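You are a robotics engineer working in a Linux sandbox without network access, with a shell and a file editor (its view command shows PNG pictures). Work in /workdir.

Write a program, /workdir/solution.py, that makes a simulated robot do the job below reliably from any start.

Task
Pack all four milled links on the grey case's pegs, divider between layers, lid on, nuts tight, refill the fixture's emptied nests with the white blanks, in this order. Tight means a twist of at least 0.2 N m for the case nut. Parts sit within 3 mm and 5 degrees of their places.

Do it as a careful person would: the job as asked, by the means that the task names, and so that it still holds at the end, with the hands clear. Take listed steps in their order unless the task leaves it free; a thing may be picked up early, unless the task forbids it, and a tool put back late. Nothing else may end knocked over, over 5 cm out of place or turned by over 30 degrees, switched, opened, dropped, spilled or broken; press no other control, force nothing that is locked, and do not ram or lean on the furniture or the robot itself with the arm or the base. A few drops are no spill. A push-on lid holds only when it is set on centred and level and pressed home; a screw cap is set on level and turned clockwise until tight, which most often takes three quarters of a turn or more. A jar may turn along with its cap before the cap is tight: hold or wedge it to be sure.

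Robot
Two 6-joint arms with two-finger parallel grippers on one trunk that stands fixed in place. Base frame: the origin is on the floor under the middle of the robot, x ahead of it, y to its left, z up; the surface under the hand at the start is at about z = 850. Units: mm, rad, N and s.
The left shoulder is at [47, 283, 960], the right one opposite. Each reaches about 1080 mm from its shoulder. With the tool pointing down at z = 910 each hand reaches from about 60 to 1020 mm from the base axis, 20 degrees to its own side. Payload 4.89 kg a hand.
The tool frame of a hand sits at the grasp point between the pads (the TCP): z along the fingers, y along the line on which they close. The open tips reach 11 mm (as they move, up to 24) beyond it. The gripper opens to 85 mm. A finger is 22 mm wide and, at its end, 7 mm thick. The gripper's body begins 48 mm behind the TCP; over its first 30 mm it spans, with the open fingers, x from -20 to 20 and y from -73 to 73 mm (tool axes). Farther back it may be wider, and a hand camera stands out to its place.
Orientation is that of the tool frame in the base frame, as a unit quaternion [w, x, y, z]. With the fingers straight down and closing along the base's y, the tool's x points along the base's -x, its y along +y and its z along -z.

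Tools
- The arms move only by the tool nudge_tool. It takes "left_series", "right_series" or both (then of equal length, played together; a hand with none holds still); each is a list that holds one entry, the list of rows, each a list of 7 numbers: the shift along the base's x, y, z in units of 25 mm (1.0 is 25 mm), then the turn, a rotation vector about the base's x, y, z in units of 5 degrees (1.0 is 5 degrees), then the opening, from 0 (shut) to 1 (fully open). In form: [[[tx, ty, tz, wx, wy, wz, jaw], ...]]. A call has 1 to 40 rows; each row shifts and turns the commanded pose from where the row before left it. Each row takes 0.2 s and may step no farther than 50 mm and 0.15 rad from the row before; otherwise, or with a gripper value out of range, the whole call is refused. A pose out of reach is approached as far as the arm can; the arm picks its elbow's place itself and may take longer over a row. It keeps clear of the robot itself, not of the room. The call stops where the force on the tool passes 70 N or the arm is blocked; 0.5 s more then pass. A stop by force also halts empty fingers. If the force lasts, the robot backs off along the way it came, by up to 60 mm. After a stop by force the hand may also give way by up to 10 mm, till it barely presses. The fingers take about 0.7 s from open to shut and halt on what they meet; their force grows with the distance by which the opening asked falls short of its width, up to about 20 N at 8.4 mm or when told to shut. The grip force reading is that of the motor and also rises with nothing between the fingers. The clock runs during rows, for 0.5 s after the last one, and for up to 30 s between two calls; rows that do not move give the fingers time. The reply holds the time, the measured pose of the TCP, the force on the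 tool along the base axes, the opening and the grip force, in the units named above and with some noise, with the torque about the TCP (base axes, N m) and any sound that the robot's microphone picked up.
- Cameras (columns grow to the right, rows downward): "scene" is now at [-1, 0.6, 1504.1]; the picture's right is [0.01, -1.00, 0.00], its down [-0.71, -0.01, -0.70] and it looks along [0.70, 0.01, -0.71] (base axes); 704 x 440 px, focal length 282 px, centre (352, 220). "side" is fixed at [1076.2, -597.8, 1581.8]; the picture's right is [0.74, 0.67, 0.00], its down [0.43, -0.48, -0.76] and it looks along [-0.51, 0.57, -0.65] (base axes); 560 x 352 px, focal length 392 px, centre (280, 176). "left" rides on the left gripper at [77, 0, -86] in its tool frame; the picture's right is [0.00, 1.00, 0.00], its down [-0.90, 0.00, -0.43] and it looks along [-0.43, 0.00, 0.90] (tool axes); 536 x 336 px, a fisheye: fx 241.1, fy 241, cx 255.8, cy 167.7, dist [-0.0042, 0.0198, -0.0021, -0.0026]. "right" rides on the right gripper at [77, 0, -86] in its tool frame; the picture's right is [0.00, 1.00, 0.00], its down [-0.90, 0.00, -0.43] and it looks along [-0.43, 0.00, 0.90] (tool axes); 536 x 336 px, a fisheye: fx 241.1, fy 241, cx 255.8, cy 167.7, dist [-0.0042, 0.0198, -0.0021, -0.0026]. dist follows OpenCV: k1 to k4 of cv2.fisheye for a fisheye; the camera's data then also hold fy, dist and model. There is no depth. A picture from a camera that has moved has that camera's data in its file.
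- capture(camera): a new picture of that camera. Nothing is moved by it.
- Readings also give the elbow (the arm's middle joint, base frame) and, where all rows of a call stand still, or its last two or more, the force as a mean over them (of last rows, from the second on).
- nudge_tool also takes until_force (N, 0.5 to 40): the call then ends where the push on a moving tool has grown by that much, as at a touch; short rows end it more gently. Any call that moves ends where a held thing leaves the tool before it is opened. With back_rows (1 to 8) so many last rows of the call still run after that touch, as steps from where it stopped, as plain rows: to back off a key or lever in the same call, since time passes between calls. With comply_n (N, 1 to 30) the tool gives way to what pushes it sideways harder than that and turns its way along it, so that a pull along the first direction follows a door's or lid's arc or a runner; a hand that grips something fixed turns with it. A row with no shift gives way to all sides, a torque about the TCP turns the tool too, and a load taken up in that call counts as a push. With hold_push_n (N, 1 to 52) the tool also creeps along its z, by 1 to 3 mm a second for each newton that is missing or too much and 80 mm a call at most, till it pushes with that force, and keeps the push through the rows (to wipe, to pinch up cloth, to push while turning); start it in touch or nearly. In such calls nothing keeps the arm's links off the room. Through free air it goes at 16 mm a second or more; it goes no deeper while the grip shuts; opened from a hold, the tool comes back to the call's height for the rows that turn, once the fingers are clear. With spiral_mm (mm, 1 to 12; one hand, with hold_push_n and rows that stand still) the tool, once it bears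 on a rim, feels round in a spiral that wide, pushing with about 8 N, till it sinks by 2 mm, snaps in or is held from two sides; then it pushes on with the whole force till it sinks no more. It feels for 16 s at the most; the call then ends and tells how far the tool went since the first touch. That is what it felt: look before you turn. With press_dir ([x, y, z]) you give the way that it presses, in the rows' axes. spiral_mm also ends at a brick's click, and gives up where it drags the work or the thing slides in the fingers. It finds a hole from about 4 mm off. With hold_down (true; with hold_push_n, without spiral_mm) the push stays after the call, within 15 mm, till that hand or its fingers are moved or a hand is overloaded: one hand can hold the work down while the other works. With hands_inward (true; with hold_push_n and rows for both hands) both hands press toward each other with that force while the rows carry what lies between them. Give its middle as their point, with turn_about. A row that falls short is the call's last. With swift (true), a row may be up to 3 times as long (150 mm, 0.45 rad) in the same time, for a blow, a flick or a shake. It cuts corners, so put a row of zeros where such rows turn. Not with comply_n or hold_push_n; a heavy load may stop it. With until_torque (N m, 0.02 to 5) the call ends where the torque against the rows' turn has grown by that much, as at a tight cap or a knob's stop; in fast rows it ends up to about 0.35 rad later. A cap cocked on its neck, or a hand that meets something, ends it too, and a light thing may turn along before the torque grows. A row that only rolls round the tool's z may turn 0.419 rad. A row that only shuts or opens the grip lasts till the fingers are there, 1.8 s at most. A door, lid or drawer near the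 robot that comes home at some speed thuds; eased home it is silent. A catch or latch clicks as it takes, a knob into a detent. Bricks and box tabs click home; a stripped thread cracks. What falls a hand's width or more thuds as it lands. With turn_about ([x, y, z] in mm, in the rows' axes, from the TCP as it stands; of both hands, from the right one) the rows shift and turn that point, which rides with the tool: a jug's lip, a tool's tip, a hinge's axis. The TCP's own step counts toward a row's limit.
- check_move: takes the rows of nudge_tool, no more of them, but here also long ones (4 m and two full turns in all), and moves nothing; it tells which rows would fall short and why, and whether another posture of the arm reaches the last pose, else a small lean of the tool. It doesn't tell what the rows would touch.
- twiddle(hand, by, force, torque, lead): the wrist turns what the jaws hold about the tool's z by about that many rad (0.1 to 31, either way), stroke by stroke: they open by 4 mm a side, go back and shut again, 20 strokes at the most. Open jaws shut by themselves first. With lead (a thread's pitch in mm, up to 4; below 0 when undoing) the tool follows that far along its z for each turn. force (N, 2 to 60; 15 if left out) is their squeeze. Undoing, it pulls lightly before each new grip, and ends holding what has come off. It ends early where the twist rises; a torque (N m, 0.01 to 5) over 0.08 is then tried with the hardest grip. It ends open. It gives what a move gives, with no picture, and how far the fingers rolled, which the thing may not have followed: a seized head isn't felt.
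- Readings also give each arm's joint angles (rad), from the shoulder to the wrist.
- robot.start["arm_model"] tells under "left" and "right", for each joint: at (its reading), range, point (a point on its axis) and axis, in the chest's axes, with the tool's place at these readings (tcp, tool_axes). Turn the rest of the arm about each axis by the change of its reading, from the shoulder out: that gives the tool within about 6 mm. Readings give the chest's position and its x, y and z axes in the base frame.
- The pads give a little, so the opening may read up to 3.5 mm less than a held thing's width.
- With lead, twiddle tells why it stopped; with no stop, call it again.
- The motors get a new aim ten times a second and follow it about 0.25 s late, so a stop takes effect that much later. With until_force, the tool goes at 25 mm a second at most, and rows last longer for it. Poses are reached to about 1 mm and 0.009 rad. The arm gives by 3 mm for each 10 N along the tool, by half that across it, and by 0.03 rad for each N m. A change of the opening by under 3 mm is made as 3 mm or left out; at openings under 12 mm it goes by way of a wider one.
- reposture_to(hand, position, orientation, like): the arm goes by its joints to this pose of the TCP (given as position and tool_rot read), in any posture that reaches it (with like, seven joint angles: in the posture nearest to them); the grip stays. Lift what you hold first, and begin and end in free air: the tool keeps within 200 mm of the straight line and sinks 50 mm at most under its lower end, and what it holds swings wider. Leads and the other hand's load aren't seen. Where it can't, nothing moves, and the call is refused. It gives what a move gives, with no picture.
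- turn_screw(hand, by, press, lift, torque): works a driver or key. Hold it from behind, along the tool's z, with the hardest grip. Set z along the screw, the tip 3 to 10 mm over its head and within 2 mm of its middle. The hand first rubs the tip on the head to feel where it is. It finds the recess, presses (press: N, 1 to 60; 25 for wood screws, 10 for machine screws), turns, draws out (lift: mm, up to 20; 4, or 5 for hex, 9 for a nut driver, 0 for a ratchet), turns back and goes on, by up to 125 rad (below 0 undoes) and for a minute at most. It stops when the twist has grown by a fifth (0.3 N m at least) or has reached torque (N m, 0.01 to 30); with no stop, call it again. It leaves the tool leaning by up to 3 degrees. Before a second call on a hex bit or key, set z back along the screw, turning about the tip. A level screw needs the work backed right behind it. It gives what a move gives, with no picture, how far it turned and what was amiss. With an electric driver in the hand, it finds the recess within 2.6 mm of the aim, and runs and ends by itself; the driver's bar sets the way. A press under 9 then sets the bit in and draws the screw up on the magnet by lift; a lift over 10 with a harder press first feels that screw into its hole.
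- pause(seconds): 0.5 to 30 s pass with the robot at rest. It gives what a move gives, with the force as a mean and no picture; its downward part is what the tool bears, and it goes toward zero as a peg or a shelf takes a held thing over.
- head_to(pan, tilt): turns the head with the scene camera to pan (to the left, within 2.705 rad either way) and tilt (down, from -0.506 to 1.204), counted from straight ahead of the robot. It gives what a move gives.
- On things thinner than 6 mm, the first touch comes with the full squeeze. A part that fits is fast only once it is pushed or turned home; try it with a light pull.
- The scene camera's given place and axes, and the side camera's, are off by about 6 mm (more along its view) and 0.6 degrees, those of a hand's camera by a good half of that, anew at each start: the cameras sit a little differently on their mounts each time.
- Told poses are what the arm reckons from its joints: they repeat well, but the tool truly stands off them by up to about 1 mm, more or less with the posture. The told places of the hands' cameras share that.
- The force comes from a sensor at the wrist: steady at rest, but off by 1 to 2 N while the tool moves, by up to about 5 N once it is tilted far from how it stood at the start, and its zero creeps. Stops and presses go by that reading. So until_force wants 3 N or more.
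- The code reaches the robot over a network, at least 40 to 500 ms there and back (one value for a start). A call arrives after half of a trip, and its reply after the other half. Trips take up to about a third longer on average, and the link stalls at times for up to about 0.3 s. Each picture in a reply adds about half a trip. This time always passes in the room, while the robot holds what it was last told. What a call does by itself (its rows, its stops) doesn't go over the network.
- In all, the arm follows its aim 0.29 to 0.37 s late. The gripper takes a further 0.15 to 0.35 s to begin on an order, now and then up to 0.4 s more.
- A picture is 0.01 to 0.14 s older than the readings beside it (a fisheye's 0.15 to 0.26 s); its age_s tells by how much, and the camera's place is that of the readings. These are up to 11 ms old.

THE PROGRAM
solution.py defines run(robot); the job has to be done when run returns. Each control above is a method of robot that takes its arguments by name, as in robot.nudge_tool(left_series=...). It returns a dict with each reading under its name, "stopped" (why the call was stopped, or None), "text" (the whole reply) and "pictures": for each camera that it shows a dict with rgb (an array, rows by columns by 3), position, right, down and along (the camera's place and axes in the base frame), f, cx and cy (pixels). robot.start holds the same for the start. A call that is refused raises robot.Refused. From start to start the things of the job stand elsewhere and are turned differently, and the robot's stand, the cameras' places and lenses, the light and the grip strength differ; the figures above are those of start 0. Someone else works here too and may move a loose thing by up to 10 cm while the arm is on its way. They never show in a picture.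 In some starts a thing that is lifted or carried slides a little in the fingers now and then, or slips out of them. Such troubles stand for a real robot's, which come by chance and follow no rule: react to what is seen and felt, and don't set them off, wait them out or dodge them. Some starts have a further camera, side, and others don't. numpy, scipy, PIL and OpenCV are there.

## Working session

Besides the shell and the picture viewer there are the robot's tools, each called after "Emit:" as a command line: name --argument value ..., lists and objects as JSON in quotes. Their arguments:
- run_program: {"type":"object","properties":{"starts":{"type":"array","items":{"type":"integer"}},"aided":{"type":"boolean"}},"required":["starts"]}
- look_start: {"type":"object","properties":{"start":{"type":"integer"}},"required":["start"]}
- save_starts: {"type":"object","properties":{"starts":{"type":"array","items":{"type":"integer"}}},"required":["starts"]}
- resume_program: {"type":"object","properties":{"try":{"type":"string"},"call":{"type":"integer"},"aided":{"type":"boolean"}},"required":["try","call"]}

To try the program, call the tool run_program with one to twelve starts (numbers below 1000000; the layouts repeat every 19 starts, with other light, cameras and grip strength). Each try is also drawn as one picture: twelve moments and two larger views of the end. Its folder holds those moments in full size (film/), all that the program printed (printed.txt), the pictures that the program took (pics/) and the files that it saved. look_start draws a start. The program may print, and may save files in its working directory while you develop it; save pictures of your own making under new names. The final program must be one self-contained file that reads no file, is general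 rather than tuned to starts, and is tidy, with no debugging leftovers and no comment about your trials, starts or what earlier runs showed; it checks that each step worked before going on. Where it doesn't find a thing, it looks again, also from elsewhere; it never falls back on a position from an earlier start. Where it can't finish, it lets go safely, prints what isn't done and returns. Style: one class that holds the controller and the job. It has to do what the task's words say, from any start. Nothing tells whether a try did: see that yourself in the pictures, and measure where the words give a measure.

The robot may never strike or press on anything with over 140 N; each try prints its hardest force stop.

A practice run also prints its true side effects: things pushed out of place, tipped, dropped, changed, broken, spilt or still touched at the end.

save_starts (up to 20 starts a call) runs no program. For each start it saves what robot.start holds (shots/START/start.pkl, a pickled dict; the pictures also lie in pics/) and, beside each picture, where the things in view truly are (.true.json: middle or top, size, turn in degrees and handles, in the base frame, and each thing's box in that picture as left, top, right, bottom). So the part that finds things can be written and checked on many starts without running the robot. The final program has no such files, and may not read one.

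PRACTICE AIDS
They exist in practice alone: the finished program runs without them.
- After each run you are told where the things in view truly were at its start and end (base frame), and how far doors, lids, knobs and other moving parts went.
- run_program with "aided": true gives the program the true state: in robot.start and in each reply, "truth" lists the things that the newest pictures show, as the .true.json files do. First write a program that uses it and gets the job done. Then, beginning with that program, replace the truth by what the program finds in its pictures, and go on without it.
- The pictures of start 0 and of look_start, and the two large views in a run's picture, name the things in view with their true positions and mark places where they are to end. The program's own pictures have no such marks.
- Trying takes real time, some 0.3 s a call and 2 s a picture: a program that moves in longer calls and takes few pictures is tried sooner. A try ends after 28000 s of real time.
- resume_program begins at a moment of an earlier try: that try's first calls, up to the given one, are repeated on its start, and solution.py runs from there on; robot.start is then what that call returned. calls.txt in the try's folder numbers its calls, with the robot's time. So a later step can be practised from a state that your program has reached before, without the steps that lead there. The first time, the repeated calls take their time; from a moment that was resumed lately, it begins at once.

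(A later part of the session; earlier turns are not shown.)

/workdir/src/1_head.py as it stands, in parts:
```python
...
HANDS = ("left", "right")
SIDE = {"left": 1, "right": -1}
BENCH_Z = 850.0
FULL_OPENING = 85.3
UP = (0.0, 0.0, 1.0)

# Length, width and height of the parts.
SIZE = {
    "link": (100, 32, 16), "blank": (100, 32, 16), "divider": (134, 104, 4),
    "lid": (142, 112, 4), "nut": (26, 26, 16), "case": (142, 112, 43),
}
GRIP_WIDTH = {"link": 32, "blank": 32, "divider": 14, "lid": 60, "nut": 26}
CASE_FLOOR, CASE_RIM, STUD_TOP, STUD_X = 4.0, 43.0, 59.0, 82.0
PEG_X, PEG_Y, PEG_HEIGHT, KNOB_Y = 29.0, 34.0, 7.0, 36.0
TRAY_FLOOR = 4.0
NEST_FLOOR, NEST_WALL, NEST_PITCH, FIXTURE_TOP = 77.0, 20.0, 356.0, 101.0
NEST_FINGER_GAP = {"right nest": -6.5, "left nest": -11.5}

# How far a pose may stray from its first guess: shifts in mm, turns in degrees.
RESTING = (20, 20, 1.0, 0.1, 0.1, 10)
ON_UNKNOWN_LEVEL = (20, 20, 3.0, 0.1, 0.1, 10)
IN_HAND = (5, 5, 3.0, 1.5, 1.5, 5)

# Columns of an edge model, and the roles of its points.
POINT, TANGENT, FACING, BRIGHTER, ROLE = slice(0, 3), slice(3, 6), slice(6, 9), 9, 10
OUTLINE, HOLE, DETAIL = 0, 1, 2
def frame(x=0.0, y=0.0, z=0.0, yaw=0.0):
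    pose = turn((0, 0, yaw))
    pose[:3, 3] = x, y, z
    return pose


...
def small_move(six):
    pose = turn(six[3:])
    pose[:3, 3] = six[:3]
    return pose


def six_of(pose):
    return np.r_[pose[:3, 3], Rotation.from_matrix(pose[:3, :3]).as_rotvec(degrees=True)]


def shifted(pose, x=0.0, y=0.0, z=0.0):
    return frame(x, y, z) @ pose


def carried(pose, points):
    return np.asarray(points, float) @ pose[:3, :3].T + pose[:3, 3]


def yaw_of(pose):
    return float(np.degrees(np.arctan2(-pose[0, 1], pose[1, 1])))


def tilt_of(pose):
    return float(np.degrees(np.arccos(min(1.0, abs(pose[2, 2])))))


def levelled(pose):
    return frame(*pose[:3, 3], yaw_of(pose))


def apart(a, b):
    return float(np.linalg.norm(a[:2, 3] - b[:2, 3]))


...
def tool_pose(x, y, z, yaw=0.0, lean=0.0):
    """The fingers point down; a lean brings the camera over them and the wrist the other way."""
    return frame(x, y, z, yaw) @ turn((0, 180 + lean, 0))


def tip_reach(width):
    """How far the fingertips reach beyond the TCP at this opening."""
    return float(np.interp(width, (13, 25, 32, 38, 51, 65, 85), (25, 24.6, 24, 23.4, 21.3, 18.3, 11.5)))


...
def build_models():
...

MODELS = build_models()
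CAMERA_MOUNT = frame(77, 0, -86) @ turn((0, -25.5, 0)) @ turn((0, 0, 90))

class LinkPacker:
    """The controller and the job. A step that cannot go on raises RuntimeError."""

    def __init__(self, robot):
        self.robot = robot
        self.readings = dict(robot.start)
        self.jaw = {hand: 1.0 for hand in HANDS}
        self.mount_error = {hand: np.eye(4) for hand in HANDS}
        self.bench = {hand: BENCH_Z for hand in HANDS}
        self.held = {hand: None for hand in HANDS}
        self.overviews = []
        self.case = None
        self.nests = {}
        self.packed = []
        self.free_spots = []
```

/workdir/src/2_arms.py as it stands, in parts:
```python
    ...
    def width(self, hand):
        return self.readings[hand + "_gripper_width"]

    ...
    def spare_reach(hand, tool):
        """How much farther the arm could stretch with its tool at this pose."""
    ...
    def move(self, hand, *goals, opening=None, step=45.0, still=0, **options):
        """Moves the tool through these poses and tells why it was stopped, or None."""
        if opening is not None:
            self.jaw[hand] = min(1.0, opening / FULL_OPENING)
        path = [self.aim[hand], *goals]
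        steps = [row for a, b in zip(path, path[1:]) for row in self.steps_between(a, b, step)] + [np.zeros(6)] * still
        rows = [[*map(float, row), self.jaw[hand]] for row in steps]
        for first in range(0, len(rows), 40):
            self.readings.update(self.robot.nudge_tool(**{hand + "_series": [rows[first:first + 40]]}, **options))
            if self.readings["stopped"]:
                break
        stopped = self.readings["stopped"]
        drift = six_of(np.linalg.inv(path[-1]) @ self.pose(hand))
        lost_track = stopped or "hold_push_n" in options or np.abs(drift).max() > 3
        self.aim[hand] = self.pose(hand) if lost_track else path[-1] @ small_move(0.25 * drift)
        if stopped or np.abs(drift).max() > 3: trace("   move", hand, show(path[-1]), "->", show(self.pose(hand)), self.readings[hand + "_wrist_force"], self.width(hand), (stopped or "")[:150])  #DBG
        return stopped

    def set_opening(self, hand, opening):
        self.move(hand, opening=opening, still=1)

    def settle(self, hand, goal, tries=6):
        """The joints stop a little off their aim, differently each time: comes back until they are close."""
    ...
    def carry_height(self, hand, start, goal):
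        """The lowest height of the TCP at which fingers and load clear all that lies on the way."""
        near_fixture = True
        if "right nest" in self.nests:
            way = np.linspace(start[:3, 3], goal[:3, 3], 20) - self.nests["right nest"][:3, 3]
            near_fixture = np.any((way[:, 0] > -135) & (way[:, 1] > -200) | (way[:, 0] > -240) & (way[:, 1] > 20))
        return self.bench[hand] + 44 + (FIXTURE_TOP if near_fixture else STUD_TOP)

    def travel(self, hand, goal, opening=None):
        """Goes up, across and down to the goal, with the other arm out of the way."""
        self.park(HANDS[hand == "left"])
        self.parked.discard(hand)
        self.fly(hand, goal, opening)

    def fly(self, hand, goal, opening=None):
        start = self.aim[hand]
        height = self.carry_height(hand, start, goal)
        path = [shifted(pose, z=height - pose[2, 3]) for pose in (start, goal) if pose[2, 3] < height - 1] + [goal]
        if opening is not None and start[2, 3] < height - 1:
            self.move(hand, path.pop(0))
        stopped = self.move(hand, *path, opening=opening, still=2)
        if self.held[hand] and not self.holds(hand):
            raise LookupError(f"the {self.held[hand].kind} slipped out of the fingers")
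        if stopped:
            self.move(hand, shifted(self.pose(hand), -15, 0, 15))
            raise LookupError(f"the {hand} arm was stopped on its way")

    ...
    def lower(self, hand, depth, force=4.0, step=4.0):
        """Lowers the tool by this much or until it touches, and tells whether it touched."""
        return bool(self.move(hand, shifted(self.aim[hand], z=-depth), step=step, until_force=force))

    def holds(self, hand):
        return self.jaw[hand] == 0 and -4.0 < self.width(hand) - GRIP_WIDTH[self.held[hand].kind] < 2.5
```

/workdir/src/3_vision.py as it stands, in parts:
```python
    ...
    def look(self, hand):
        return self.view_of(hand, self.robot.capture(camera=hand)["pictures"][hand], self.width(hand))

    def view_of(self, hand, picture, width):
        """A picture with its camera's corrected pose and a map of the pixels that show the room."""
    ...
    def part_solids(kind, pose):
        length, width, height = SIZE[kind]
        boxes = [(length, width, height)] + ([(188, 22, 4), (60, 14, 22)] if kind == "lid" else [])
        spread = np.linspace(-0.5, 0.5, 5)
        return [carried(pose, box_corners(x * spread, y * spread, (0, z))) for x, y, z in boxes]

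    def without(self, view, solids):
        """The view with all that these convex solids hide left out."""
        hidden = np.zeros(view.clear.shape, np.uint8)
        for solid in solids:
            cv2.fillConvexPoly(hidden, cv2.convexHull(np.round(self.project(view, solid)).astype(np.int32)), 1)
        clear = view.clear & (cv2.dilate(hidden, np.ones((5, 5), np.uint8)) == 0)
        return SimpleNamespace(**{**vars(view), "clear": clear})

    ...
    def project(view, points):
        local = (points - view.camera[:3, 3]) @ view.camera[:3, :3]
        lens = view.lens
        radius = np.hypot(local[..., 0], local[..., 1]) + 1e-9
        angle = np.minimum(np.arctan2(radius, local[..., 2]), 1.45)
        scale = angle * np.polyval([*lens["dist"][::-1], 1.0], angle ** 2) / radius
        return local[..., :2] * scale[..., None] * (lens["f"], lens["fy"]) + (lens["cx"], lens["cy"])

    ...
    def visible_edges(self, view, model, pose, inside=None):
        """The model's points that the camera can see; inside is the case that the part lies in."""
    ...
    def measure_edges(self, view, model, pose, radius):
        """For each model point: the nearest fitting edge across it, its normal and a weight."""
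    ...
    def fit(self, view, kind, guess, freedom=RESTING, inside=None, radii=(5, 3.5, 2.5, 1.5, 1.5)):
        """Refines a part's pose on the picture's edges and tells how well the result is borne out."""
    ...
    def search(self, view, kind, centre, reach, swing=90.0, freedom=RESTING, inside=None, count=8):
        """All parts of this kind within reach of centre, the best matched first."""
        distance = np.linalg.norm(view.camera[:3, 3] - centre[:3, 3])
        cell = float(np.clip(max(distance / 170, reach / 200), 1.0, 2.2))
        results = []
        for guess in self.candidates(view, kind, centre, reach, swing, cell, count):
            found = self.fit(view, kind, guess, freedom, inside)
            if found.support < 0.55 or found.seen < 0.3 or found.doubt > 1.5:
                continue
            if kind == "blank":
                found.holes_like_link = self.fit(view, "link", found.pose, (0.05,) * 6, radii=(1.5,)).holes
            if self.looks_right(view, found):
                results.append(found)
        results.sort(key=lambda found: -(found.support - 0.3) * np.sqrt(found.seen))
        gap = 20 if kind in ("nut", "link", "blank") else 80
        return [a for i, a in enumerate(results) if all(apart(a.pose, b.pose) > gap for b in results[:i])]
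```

```bash
cd /workdir; python3 - <<'E'
import re
s=open('src/1_head.py').read()
s=s.replace('''UP = (0.0, 0.0, 1.0)
''','''UP = (0.0, 0.0, 1.0)
LEAN = 25.5  # of the tool, so that its camera looks straight down

# Points of the bench to look at, in this order, until a thing is found.
LOOKOUTS = ((520, -200), (520, 200), (720, -380), (760, 0), (520, 0), (830, -80), (830, 140), (700, -180),
            (450, -450), (450, 420), (330, -150), (330, 150))
''')
s=s.replace('''IN_HAND = (5, 5, 3.0, 1.5, 1.5, 5)
''','''IN_HAND = (5, 5, 3.0, 1.5, 1.5, 5)
FALLEN = (20, 20, 10.0, 8.0, 8.0, 10)
''')
s=s[:s.index('        self.jaw = {hand')]+'''        self.aim = {hand: self.pose(hand) for hand in HANDS}
        self.jaw = {hand: 1.0 for hand in HANDS}
        self.parked = set()
        self.mount_error = {hand: np.eye(4) for hand in HANDS}
        self.bench = {hand: BENCH_Z for hand in HANDS}
        self.held = {hand: None for hand in HANDS}
        self.overviews = []
        self.case = None
        self.nests = {}
        self.placed = []
        self.lost_at = None
'''
s=s.replace('''MODELS = build_models()
''','''def trace(*a): print(*a, flush=True)  #DBG
def show(f): return (f"<{f.kind} {show(f.pose)} sup {f.support:.2f} hol {f.holes:.2f} seen {f.seen:.2f} dbt {f.doubt:.2f}>" if hasattr(f, "kind") else "None" if f is None else "(%.1f %.1f %.1f y%.2f t%.2f)" % (*f[:3, 3], yaw_of(f), tilt_of(f)))  #DBG
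MODELS = build_models()
''')
open('src/1_head.py','w').write(s)
s=open('src/2_arms.py').read()
s=s.replace('LookupError','RuntimeError')
s=s.replace('''        if self.held[hand] and not self.holds(hand):
            raise RuntimeError(f"the {self.held[hand].kind} slipped out of the fingers")
        if stopped:''','''        if stopped:''')
s=s.replace('''  #DBG
        return stopped
''','''  #DBG
        if self.held[hand]:
            self.check_hold(hand)
        return stopped
''')
s=s[:s.index('    def holds(self')]+'''    def check_hold(self, hand):
        held = self.held[hand]
        if self.width(hand) < GRIP_WIDTH[held.kind] - 5 or "left the" in (self.readings["stopped"] or ""):
            self.held[hand], self.lost_at = None, self.pose(hand) @ held.grip
            raise RuntimeError(f"the {held.kind} slipped out of the fingers")
'''
open('src/2_arms.py','w').write(s)
s=open('src/3_vision.py').read()
s=s.replace('''        return self.view_of(hand, self.robot.capture(camera=hand)["pictures"][hand], self.width(hand))
''','''        self.shots = getattr(self, "shots", 0) + 1; trace("   picture", self.shots, hand, show(self.pose(hand)), self.width(hand), "t", self.readings["t"])  #DBG
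        return self.view_of(hand, self.robot.capture(camera=hand)["pictures"][hand], self.width(hand))
''')
open('src/3_vision.py','w').write(s)
E
cat > src/4_find.py <<'E'

    # ------------------------------------------------------------------ finding things

    @staticmethod
    def viewpoint(place, distance, yaw=0.0, lean=LEAN):
        """The tool pose from which the camera looks at the place from this far away."""
        tool = tool_pose(0, 0, 0, yaw, lean)
        return shifted(tool, *place[:3, 3] - carried(tool @ CAMERA_MOUNT, (0, 0, distance)))

    def look_over(self, place, distance, hand=None):
        """Looks down at a place, with the first of a few headings at which the arm reaches well."""
        hand = hand or HANDS[int(place[1, 3] < -50 - 0.4 * max(0, place[0, 3] - 750))]
        poses = [self.viewpoint(place, distance, yaw * SIDE[hand], lean)
                 for yaw, lean in ((0, 10), (90, LEAN), (90, 35), (0, -10), (0, -25))]
        self.travel(hand, next((pose for pose in poses if self.spare_reach(hand, pose) > 15), poses[-1]), FULL_OPENING)
        return self.look(hand)

    def survey(self, x, y):
        view = self.look_over(frame(x, y, BENCH_Z), 340)
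        view.centre, view.emptied = (x, y), []
        self.overviews.append(view)
        return view

    def sightings(self, kind, views):
        """What these overviews show of one kind of thing, the best matched first."""
        results = []
        for view in views:
            view.camera = view.told @ self.mount_error[view.hand]
            centre = frame(*view.centre, self.bench[view.hand] + STANDS_AT.get(kind, 0))
            swing = 8 if kind in NESTS else 90
            for found in self.search(view, kind, centre, 280, swing, ON_UNKNOWN_LEVEL, count=20 if kind == "nut" else 10):
                if all(apart(found.pose, pose) > 20 for pose in view.emptied):
                    results.append(found)
        trace("  sightings", *map(show, self.ranked(results)))  #DBG
        return self.ranked(results)

    def hints(self, kind):
        """Yields where a thing seems to be: first from the pictures at hand, then from new ones."""
        tried = []
        for lookout in (None, *LOOKOUTS):
            for found in self.sightings(kind, [self.survey(*lookout)] if lookout else self.overviews)[:3]:
                if self.is_loose(found) and sum(apart(found.pose, pose) < 15 for pose in tried) < 2:
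                    tried.append(found.pose)
                    yield found.pose

    def is_loose(self, found):
        return all(kind != found.kind or apart(found.pose, pose) > 12 for kind, pose in self.placed)

    def calibrate(self, hand):
        """Finds how the hand's camera sits on its mount, and the bench's height, from views of a plate."""
        for kind in ("lid", "divider")[::-SIDE[hand]]:
            for hint in self.hints(kind):
                views = self.views_around(hand, kind, hint)
                if views and self.adjust_mount(hand, kind, views):
                    return
        raise RuntimeError(f"no plate was found to check the {hand} camera on")

    def views_around(self, hand, kind, pose):
        """Pictures of a part from several sides, each with the part's pose in it; begins anew if that moves."""
        stances = ((0, 0, 230), (75, 30, 210), (0, 25, 260), (-75, 30, 210), (-40, 0, 200))
        views = []
        for _ in range(12):
            yaw, lean, distance = stances[len(views)]
            self.travel(hand, self.viewpoint(pose, distance, yaw, lean), FULL_OPENING)
            view = self.look(hand)
            results = [found for found in self.search(view, kind, pose, 130, freedom=(20, 20, 5, 1, 1, 10)) if found.support > 0.75]
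            trace("  calibration view", *map(show, results))  #DBG
            if not results:
                return None
            turned = results[0].pose @ frame(yaw=180 * (abs(six_of(np.linalg.inv(pose) @ results[0].pose)[5]) > 90))
            if apart(turned, pose) > (10 if views else 40):
                views = []
            else:
                views.append((view, turned))
            pose = levelled(turned)
            if len(views) == len(stances):
                return views
        return None

    def adjust_mount(self, hand, kind, views):
        first = levelled(views[0][1])

        def unpack(values):
            return small_move(values[:6]), shifted(first, *values[6:9]) @ frame(yaw=values[9])

        def misses(values):
            mount_error, part = unpack(values)
            terms = [values[:6] / (3, 3, 3, 0.4, 0.4, 0.4)]
            for view, model, (found, normal, weight) in measurements:
                view.camera = view.told @ mount_error
                pixels = self.project(view, carried(part, model[:, POINT]))
                terms.append(np.sum((pixels - found) * normal, axis=1) * np.sqrt(weight) / 0.4)
            return np.concatenate(terms)

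        measurements = []
        for view, pose in views:
            model = self.visible_edges(view, MODELS[kind][MODELS[kind][:, ROLE] != DETAIL], pose)
            measurements.append((view, model, self.measure_edges(view, model, pose, 1.5)))
        result = optimize.least_squares(misses, np.zeros(10), loss="soft_l1")
        trace("calibrate", hand, kind, result.x.round(2), show(unpack(result.x)[1]), "miss80", round(np.percentile(np.abs(result.fun), 80), 3))  #DBG
        if np.percentile(np.abs(result.fun), 80) > 1.5:
            return False
        self.mount_error[hand], part = unpack(result.x)
        self.bench[hand] = part[2, 3]
        return True

    def find_fixed(self, kind):
        """Finds the case or a nest and makes sure of it from close by."""
        for hint in self.hints(kind):
            view = self.look_over(hint, 260 if kind == "case" else 200, "left" if kind in NESTS else None)
            found = self.find_near(view, kind, hint)
            if found and found.support > 0.75 and found.seen > 0.6:
                return found.pose
        raise RuntimeError(f"the {kind} was not found")

    def find_near(self, view, kind, last, least=0.65):
        """The case or a nest in this view, at or around the pose where it was last seen."""
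        guess = frame(*last[:2, 3], self.bench[view.hand] + STANDS_AT.get(kind, 0), yaw_of(last))
        for reach, swing in ((8, 3), (130, 8 if kind in NESTS else 45)):
            results = self.search(view, kind, guess, reach, swing, count=4)
            trace("  near", *map(show, results))  #DBG
            if results and results[0].support > least:
                return results[0]
        return None
E
python3 - <<'E'
s=open('/workdir/src/3_vision.py').read()
s=s.replace('''        results.sort(key=lambda found: -(found.support - 0.3) * np.sqrt(found.seen))
        gap = 20 if kind in ("nut", "link", "blank") else 80
        return [a for i, a in enumerate(results) if all(apart(a.pose, b.pose) > gap for b in results[:i])]
''','''        return self.ranked(results)

    @staticmethod
    def ranked(results):
        """The matches from the best down, each thing only once."""
        results = sorted(results, key=lambda found: -(found.support - 0.3) * np.sqrt(found.seen))
        return [a for i, a in enumerate(results)
                if all(apart(a.pose, b.pose) > (20 if a.kind in ("nut", "link", "blank") else 80) for b in results[:i])]
''')
open('/workdir/src/3_vision.py','w').write(s)
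s=open('/workdir/src/1_head.py').read()
s=s.replace('''NEST_FINGER_GAP = {"right nest": -6.5, "left nest": -11.5}
''','''NESTS = ("right nest", "left nest")
STANDS_AT = {"link": TRAY_FLOOR, "right nest": NEST_FLOOR, "left nest": NEST_FLOOR}
''')
open('/workdir/src/1_head.py','w').write(s)
E
cat > src/5_handle.py <<'E'

    # ------------------------------------------------------------------ picking

    @staticmethod
    def grasp_for(kind, lean, along=0.0):
        """The tool's pose in the frame of the part that it grips; along shifts it toward the camera's side."""
        if kind == "nut":
            return tool_pose(0, 0, 3.0 + tip_reach(GRIP_WIDTH[kind]))
        plate = kind in ("divider", "lid")
        along += KNOB_Y - 1.5 if kind == "divider" else 0
        sine = np.sin(np.radians(lean))
        tips = tool_pose(-along - 8 * sine, 0, 2.0 + 4 * plate + 11 * sine, 0, lean)
        return frame(yaw=90 * plate) @ tips @ frame(z=-tip_reach(GRIP_WIDTH[kind]))

    @staticmethod
    def facing(part, grasp, yaw):
        """The part's pose, end for end if that brings the tool's heading nearer to this yaw."""
        return min((part, part @ frame(yaw=180)), key=lambda pose: abs(yaw_of(pose @ grasp) - yaw))

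    def plan_grip(self, kind, part, place):
        """The hand and the grasp that reach both the part and its place."""
        plans = []
        for hand, lean in itertools.product(place.hands, (LEAN, 32, 38)):
            grasp = self.grasp_for(kind, lean, place.along)
            start = self.facing(part, grasp, 25 * SIDE[hand] * (place.hands != ("left",))) @ grasp
            end = self.facing(place.seat(), grasp, place.heading[hand]) @ grasp
            spare = min(self.spare_reach(hand, shifted(tool, z=z)) for tool in (start, end) for z in (0, 45))
            plans.append((min(spare, 25) - 0.5 * (lean - LEAN) + 0.002 * SIDE[hand] * (start[1, 3] + end[1, 3]), hand, grasp, start))
        return max(plans, key=lambda plan: plan[0])[1:]

    def pick_loose(self, kind, part, place, freedom):
        """Picks up the part that was seen about here, and tells with which hand; None if it is not there."""
        close = False
        for _ in range(6):
            hand, grasp, tool = self.plan_grip(kind, part, place)
            height = tool[2, 3] + 30 if close else max(tool[2, 3] + 60, self.carry_height(hand, tool, tool))
            above = shifted(tool, z=height - tool[2, 3])
            if close:
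                self.move(hand, above, step=20, still=2)
            else:
                self.travel(hand, above, FULL_OPENING)
            results = self.search(self.look(hand), kind, part, 130, freedom=freedom, count=20 if kind == "nut" else 8)
            results = [found for found in results if found.support > 0.75 and self.is_loose(found)]
            trace("  pick look", hand, close, *map(show, results))  #DBG
            if not results and not close:
                return None
            seen = min((found.pose for found in results), key=lambda pose: apart(pose, part), default=None)
            if seen is None:
                close = False
            elif close and apart(seen, part) < 5:
                seen = frame(*seen[:3, 3], yaw_of(part)) if kind == "nut" else seen
                self.pick(hand, kind, self.facing(seen, grasp, yaw_of(tool)), grasp)
                return hand
            else:
                close, part = apart(seen, part) < 25 and self.plan_grip(kind, seen, place)[0] == hand, seen
        return None

    def pick(self, hand, kind, part, grasp):
        """Closes the fingers on the part, lifts it and measures how it sits in them."""
        tool = part @ grasp
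        self.move(hand, shifted(tool, z=24), opening=GRIP_WIDTH[kind] + 12, step=20, still=3)
        self.lower(hand, 24, force=5.0)
        short = self.pose(hand)[2, 3] - tool[2, 3]
        if short < 5:
            self.set_opening(hand, 0)
        trace("  grip", hand, kind, show(tool), "short", round(short, 1), "width", self.width(hand), self.readings[hand + "_wrist_force"])  #DBG
        if short >= 5 or not -4 < self.width(hand) - GRIP_WIDTH[kind] < 2.5:
            self.let_go(hand, GRIP_WIDTH[kind] + 12)
            raise RuntimeError(f"the fingers did not get hold of the {kind}")
        grip = np.linalg.inv(self.pose(hand)) @ part
        grip = shifted(grip, y=-grip[1, 3])
        self.held[hand] = SimpleNamespace(kind=kind, grip=grip)
        for view in self.overviews:
            view.emptied.append(part)
        self.move(hand, shifted(self.aim[hand], z=25), step=8)

    def let_go(self, hand, opening, rise=45.0):
        self.held[hand] = None
        self.set_opening(hand, opening)
        self.move(hand, shifted(self.aim[hand], z=rise), step=15, until_force=10)

    def measure_grip(self, hand):
        """Measures how the held part sits in the fingers, and returns the view of what lies around it."""
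        held, view = self.held[hand], self.look(hand)
        guess = view.tool @ held.grip
        found = self.fit(view, held.kind, guess, IN_HAND)
        trace("  held", show(found), "change", six_of(np.linalg.inv(guess) @ found.pose).round(2))  #DBG
        if found.support < 0.75:
            slides = itertools.product((0, -5, 5, -10, 10), (0, 6), (0, -8, 8))
            guesses = [view.tool @ small_move((x, 0, z, 0, tilt, 0)) @ held.grip for x, z, tilt in slides]
            found = max((self.fit(view, held.kind, guess, FALLEN) for guess in guesses), key=lambda fit: fit.support)
            trace("  held again", show(found), "change", six_of(np.linalg.inv(guess) @ found.pose).round(2))  #DBG
        if found.support > 0.6:
            held.grip = np.linalg.inv(view.tool) @ found.pose
        return self.without(view, self.part_solids(held.kind, view.tool @ held.grip))

    # ------------------------------------------------------------------ placing

    def tool_for(self, hand, place):
        """The tool's pose with the held part at its place."""
        grasp = np.linalg.inv(self.held[hand].grip)
        if self.held[hand].kind == "nut":
            return shifted(tool_pose(0, 0, 0, place.heading[hand]), *place.seat()[:3, 3]) @ frame(*-self.held[hand].grip[:3, 3])
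        return self.facing(place.seat(), grasp, place.heading[hand]) @ grasp

    def line_up(self, hand, place):
        """Measures the held part and its place in one picture, from beside the place."""
        for _ in range(3):
            tool, seat = self.tool_for(hand, place), place.seat()
            aside, height = place.view_from
            back = carried(frame(yaw=yaw_of(tool)), aside)
            self.travel(hand, shifted(tool, *back[:2], self.bench[hand] + height - seat[2, 3]))
            if place.measure(self.measure_grip(hand)) and apart(place.seat(), seat) < 15:
                trace("  seat", show(place.seat()))  #DBG
                return self.tool_for(hand, place)
        raise RuntimeError(f"the place of the {place.kind} could not be measured")

    def insert(self, hand, tool, place):
        """Lowers the held part into its place; where it lands on an edge, tries a little to the side."""
        self.travel(hand, shifted(tool, z=place.clear + 14))
        self.lower(hand, place.clear + 14 - place.entry - 8)
        for x, y in PROBES:
            self.settle(hand, shifted(tool, x * place.play, y * place.play, place.entry + 2))
            self.lower(hand, place.entry + 6, step=3.0)
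            short = self.pose(hand)[2, 3] - tool[2, 3]
            trace("  probe", x, y, "short", round(short, 2), "off", (self.pose(hand)[:2, 3] - tool[:2, 3]).round(2), self.readings[hand + "_wrist_force"], self.readings[hand + "_torque"])  #DBG
            if short < 2.0:
                return True
            self.move(hand, shifted(self.aim[hand], z=place.entry + 4 - short), step=5.0)
        return False
E
cat > src/7_job.py <<'E'

    # ------------------------------------------------------------------ the job

    def measure_case(self, view):
        found = self.find_near(view, "case", self.case)
        if found:
            self.case = found.pose
        return bool(found)

    def measure_divider(self, view):
        if not self.measure_case(view):
            return False
        found = self.fit(view, "divider", self.case @ frame(z=CASE_FLOOR + 16), (2, 2, 1, 0.1, 0.1, 1), self.case, (3.5, 2.5, 1.5, 1.5))
        trace("  divider in case", show(found), six_of(np.linalg.inv(self.case) @ found.pose).round(2))  #DBG
        if found.support > 0.6:
            self.divider_in_case = np.linalg.inv(self.case) @ found.pose
        return True

    def measure_nest(self, view, nest):
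        found = self.find_near(view, nest, self.nests[nest])
        if found:
            self.nests[nest] = found.pose
        return bool(found)

    def place_in_case(self, kind, seat, **details):
        place = SimpleNamespace(kind=kind, seat=seat, hands=HANDS, heading={"left": 90, "right": -90}, along=0.0,
                                measure=self.measure_case, view_from=((120, 0, 0), 115), play=1.0, release=10)
        vars(place).update(details)
        return place

    def link_place(self, layer, side):
        def seat():
            floor = self.divider_in_case @ frame(z=4) if layer else frame(z=CASE_FLOOR)
            return self.case @ floor @ frame(side * PEG_X, 0, 0, 90)
        return self.place_in_case("link", seat, measure=self.measure_divider if layer else self.measure_case,
                                  view_from=((25, 0, 0), 85), clear=STUD_TOP - CASE_FLOOR - 20 * layer, entry=PEG_HEIGHT + 1, release=5)

    def divider_place(self):
        return self.place_in_case("divider", lambda: self.case @ frame(z=CASE_FLOOR + 16), clear=STUD_TOP - 20, entry=CASE_RIM - 20)

    def lid_place(self):
        return self.place_in_case("lid", lambda: self.case @ frame(z=CASE_RIM), clear=STUD_TOP - CASE_RIM, entry=STUD_TOP - CASE_RIM, play=0.6)

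    def nest_place(self, nest):
        heading, along = NEST_GRIP[nest]
        return SimpleNamespace(kind="blank", seat=lambda: self.nests[nest] @ frame(yaw=90), hands=("left",), heading={"left": heading},
                               along=along, measure=lambda view: self.measure_nest(view, nest), view_from=((0, heading, 0), 115),
                               play=0.5, release=6, clear=FIXTURE_TOP - NEST_FLOOR, entry=NEST_WALL)

    def fetch_loose(self, place):
        for hint in self.hints(place.kind):
            hand = self.pick_loose(place.kind, hint, place, ON_UNKNOWN_LEVEL if place.kind == "link" else RESTING)
            if hand:
                return hand
        raise RuntimeError(f"no loose {place.kind} was found")

    def fetch_from_nest(self, nest):
        source = self.nest_place(nest)
        _, grasp, _ = self.plan_grip("link", source.seat(), SimpleNamespace(**{**vars(source), "seat": source.seat}))
        for height in (55, 30):
            part = self.facing(source.seat(), grasp, source.heading["left"])
            if height > 40:
                self.travel("left", shifted(part @ grasp, z=height), FULL_OPENING)
            else:
                self.move("left", shifted(part @ grasp, z=height), still=2)
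            if not source.measure(self.look("left")):
                raise RuntimeError(f"the {nest} could not be measured")
        self.pick("left", "link", self.facing(source.seat(), grasp, source.heading["left"]), grasp)
        return "left"

    def transfer(self, place, nest=None):
        trace("=====", place.kind, nest, self.readings["t"], "call", self.robot.n)  #DBG
        hand = self.fetch_from_nest(nest) if nest else self.fetch_loose(place)
        for _ in range(2):
            if self.insert(hand, self.line_up(hand, place), place):
                break
        else:
            raise RuntimeError("not inserted")
        self.let_go(hand, GRIP_WIDTH[place.kind] + place.release, place.clear + 20)
        self.placed.append((place.kind, place.seat()))
        self.move(hand, opening=FULL_OPENING, still=4)
        view = self.look(hand)
        place.measure(view)
        found = self.fit(view, place.kind, place.seat(), IN_HAND)
        trace("  placed", show(found), six_of(np.linalg.inv(place.seat()) @ found.pose).round(2))  #DBG

    def work(self):
        for lookout in LOOKOUTS[:2]:
            self.survey(*lookout)
        for hand in HANDS:
            self.calibrate(hand)
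        for lookout in LOOKOUTS[2:4]:
            self.survey(*lookout)
        self.case = self.find_fixed("case")
        self.nests["right nest"] = self.find_fixed("right nest")
        self.nests["left nest"] = self.nests["right nest"] @ frame(y=NEST_PITCH)
        self.divider_in_case = frame(z=CASE_FLOOR + 16)
        self.transfer(self.link_place(0, 1))
        self.transfer(self.link_place(0, -1))
        self.transfer(self.divider_place())
        self.transfer(self.link_place(1, 1), "right nest")
        self.transfer(self.link_place(1, -1), "left nest")
        self.transfer(self.lid_place())
        for nest in NESTS:
            self.transfer(self.nest_place(nest))


def run(robot):
    robot = Counted(robot)  #DBG
    LinkPacker(robot).work()
class Counted:  #DBG
    def __init__(s, r): s.r = r; s.n = 0; s.start = r.start; s.Refused = r.Refused  #DBG
    def __getattr__(s, k): s.n += 1; return getattr(s.r, k)  #DBG
E
python3 - <<'E'
s=open('/workdir/src/1_head.py').read()
s=s.replace('''STANDS_AT =''','''NEST_GRIP = {"right nest": (90, 6.5), "left nest": (-90, -11.5)}  # the tool's heading; where the fingers fit in
STANDS_AT =''')
s=s.replace('''# How far a pose may''','''# Offsets to try where a part does not go in, in units of its play.
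PROBES = ((0, 0), (0, 0), (1, 0), (-1, 0), (0, 1), (0, -1))

# How far a pose may''')
open('/workdir/src/1_head.py','w').write(s)
E
cat > build.sh <<'E'
#!/bin/bash
# build.sh [final]
cd /workdir
if [ "$1" = final ]; then cat src/[0-9]_*.py | grep -v '#DBG$' > solution.py; else cat src/[0-9]_*.py > solution.py; fi
python3 -m py_compile solution.py && wc -l solution.py
E
chmod +x build.sh; ./build.sh
```

```text
908 solution.py
```

Emit:
run_program --starts '[0]'

```text
start 0: the program ran to its end; ended at 429 s after 259 calls; force stops 0; side effects: none; picture: runs/007_start0/film.png
truly, at the start (base frame, mm): milled link middle [806.0, 101.0, 935.0], turned 0.0 degrees; milled link middle [806.0, 457.0, 935.0], turned 0.0 degrees; milled link middle [638.0, -350.0, 862.0], turned -2.0 degrees; milled link middle [706.0, -350.0, 862.0], turned 3.0 degrees; case divider middle [504.0, 128.0, 860.0], turned 97.0 degrees; case lid middle [446.0, -186.0, 861.0], turned -90.0 degrees; case nut middle [454.0, -60.0, 858.0], turned -12.0 degrees; case nut middle [521.0, 12.0, 858.0], turned -14.0 degrees; white blank middle [523.0, 254.0, 858.0], turned -67.0 degrees; white blank middle [458.0, 345.0, 858.0], turned 66.0 degrees; aluminium blank middle [638.0, -180.0, 862.0], turned 2.0 degrees; link case middle [655.0, -25.0, 879.0], turned 0.0 degrees; four-nest fixture middle [816.0, 285.0, 922.0], turned 0.0 degrees; aluminium blank middle [706.0, -177.0, 862.0], turned -3.0 degrees; tray for blanks middle [745.0, -180.0, 861.0], turned 0.0 degrees
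truly, at the end (base frame, mm): milled link middle [684.0, -26.0, 881.0], turned 0.0 degrees; milled link middle [626.0, -26.0, 881.0], turned 180.0 degrees; milled link middle [625.0, -26.0, 862.0], turned 0.0 degrees; milled link middle [683.0, -25.0, 862.0], turned 0.0 degrees; case divider middle [654.0, -26.0, 880.0], turned 180.0 degrees; case lid middle [654.0, -26.0, 904.0], turned -180.0 degrees; case nut middle [454.0, -60.0, 858.0], turned -12.0 degrees; case nut middle [521.0, 12.0, 858.0], turned -14.0 degrees; white blank middle [806.0, 457.0, 935.0], turned -180.0 degrees; white blank middle [806.0, 101.0, 935.0], turned -180.0 degrees; aluminium blank middle [865.0, 457.0, 935.0], turned 0.0 degrees; four-nest fixture middle [816.0, 285.0, 922.0], turned 0.0 degrees; vise screw middle [899.0, 258.0, 883.0], turned to 0.0 degrees (shut 0.0, open 1080.0); sliding jaw middle [965.0, 257.0, 914.0], slid to 0.1 (shut -1.0, open 12.0); aluminium blank middle [865.0, 101.0, 935.0], turned 0.0 degrees; spindle guard middle [706.0, 648.0, 1343.0], turned to 0.0 degrees (shut 0.0, open 100.0)
truly, parts that move: vise screw turns from 0 (shut) to 1080 (open) degrees: 0 at the start, 0 to 0 on the way, 0 at the end; sliding jaw slides from -1 (shut) to 12 (open) mm: 0.1 at the start, 0.1 to 0.1 on the way, 0.1 at the end; spindle guard turns from 0 (shut) to 100 (open) degrees: 0 at the start, 0 to 0 on the way, 0 at the end; near left ball plunger slides from 0 (shut) to 2 (open) mm: -0 at the start, -0 to 0.2 on the way, 0.1 at the end

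   settle 2 0.23
   move left (806.0 101.8 954.0 y90.38 t25.98) -> (806.2 101.5 957.7 y90.35 t25.99) [0.4, -0.6, -0.3] 32.0 stopped in row 9 (left hand): the force on the tool changed by as much as was asked; the commanded pose now lies on the row's line, as far along as th
  probe 0 0 short -0.21 off [ 0.2  -0.27] [0.4, -0.6, -0.3] [0.06, 0.1, 0.01]
   picture 45 left (805.8 101.5 1001.9 y90.35 t25.99) 84.8 t 392.9
  near <right nest (806.3 100.8 927.1 y0.23 t0.06) sup 0.95 hol 0.98 seen 0.95 dbt 0.06>
  placed <blank (806.4 101.0 925.9 y90.07 t2.60) sup 0.70 hol 0.00 seen 1.00 dbt 0.37> [ 0.21 -0.16 -1.21  0.32 -2.59 -0.16]
===== blank None 392.9 call 238
  sightings <blank (639.7 -180.9 855.1 y-87.61 t0.02) sup 1.00 hol 0.00 seen 1.00 dbt 0.59> <blank (520.7 252.5 854.7 y23.23 t0.01) sup 0.99 hol 0.00 seen 1.00 dbt 0.37> <blank (767.6 148.5 852.6 y-90.13 t0.01) sup 0.73 hol 0.00 seen 1.00 dbt 0.86>
   move left (640.4 -199.3 952.4 y-87.61 t25.48) -> (743.8 -9.1 998.7 y24.83 t25.52) [0.8, -0.8, -1.5] 84.8 
   picture 46 left (743.8 -9.1 998.7 y24.83 t25.52) 84.8 t 396.3
  pick look left False
   picture 47 left (537.0 259.9 952.8 y23.14 t25.44) 84.8 t 399.7
  pick look left False <blank (523.2 253.7 851.2 y23.13 t0.02) sup 1.00 hol 0.00 seen 1.00 dbt 0.12>
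   picture 48 left (540.1 260.7 909.7 y23.14 t25.44) 84.8 t 401.8
  pick look left True <blank (523.1 253.6 850.3 y23.21 t0.02) sup 1.00 hol 0.00 seen 1.00 dbt 0.09>
  grip left blank (540.0 260.8 878.7 y23.21 t25.52) short 0.7 width 31.7 [0.4, -1.9, -1.0]
   picture 49 left (714.9 438.3 992.8 y-89.97 t25.58) 31.7 t 413.8
  held <blank (715.1 456.6 963.5 y-89.66 t0.29) sup 1.00 hol 0.00 seen 0.70 dbt 0.23> change [-0.37 -0.33 -0.72 -0.07 -0.24  0.18]
  near <left nest (805.8 456.8 928.0 y0.31 t0.15) sup 0.99 hol 1.00 seen 0.95 dbt 0.10>
  seat (805.8 456.8 928.0 y90.31 t0.15)
   settle 1 0.03
   move left (805.9 437.9 953.7 y-89.96 t25.83) -> (805.9 438.3 956.6 y-89.89 t25.74) [-0.3, 1.9, 0.2] 31.7 stopped in row 9 (left hand): the force on the tool changed by as much as was asked; the commanded pose now lies on the row's line, as far along as th
  probe 0 0 short -1.13 off [-0.02  0.39] [-0.3, 1.9, 0.2] [-0.2, -0.07, -0.04]
   picture 50 left (806.0 438.3 1001.1 y-89.89 t25.90) 85.3 t 429.1
  near <left nest (806.0 456.6 927.4 y0.31 t0.03) sup 0.93 hol 1.00 seen 0.95 dbt 0.07>
  placed <blank (806.3 456.7 927.1 y90.29 t0.13) sup 0.87 hol 0.00 seen 1.00 dbt 0.31> [ 0.09 -0.31 -0.35 -0.1  -0.09 -0.03]
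```

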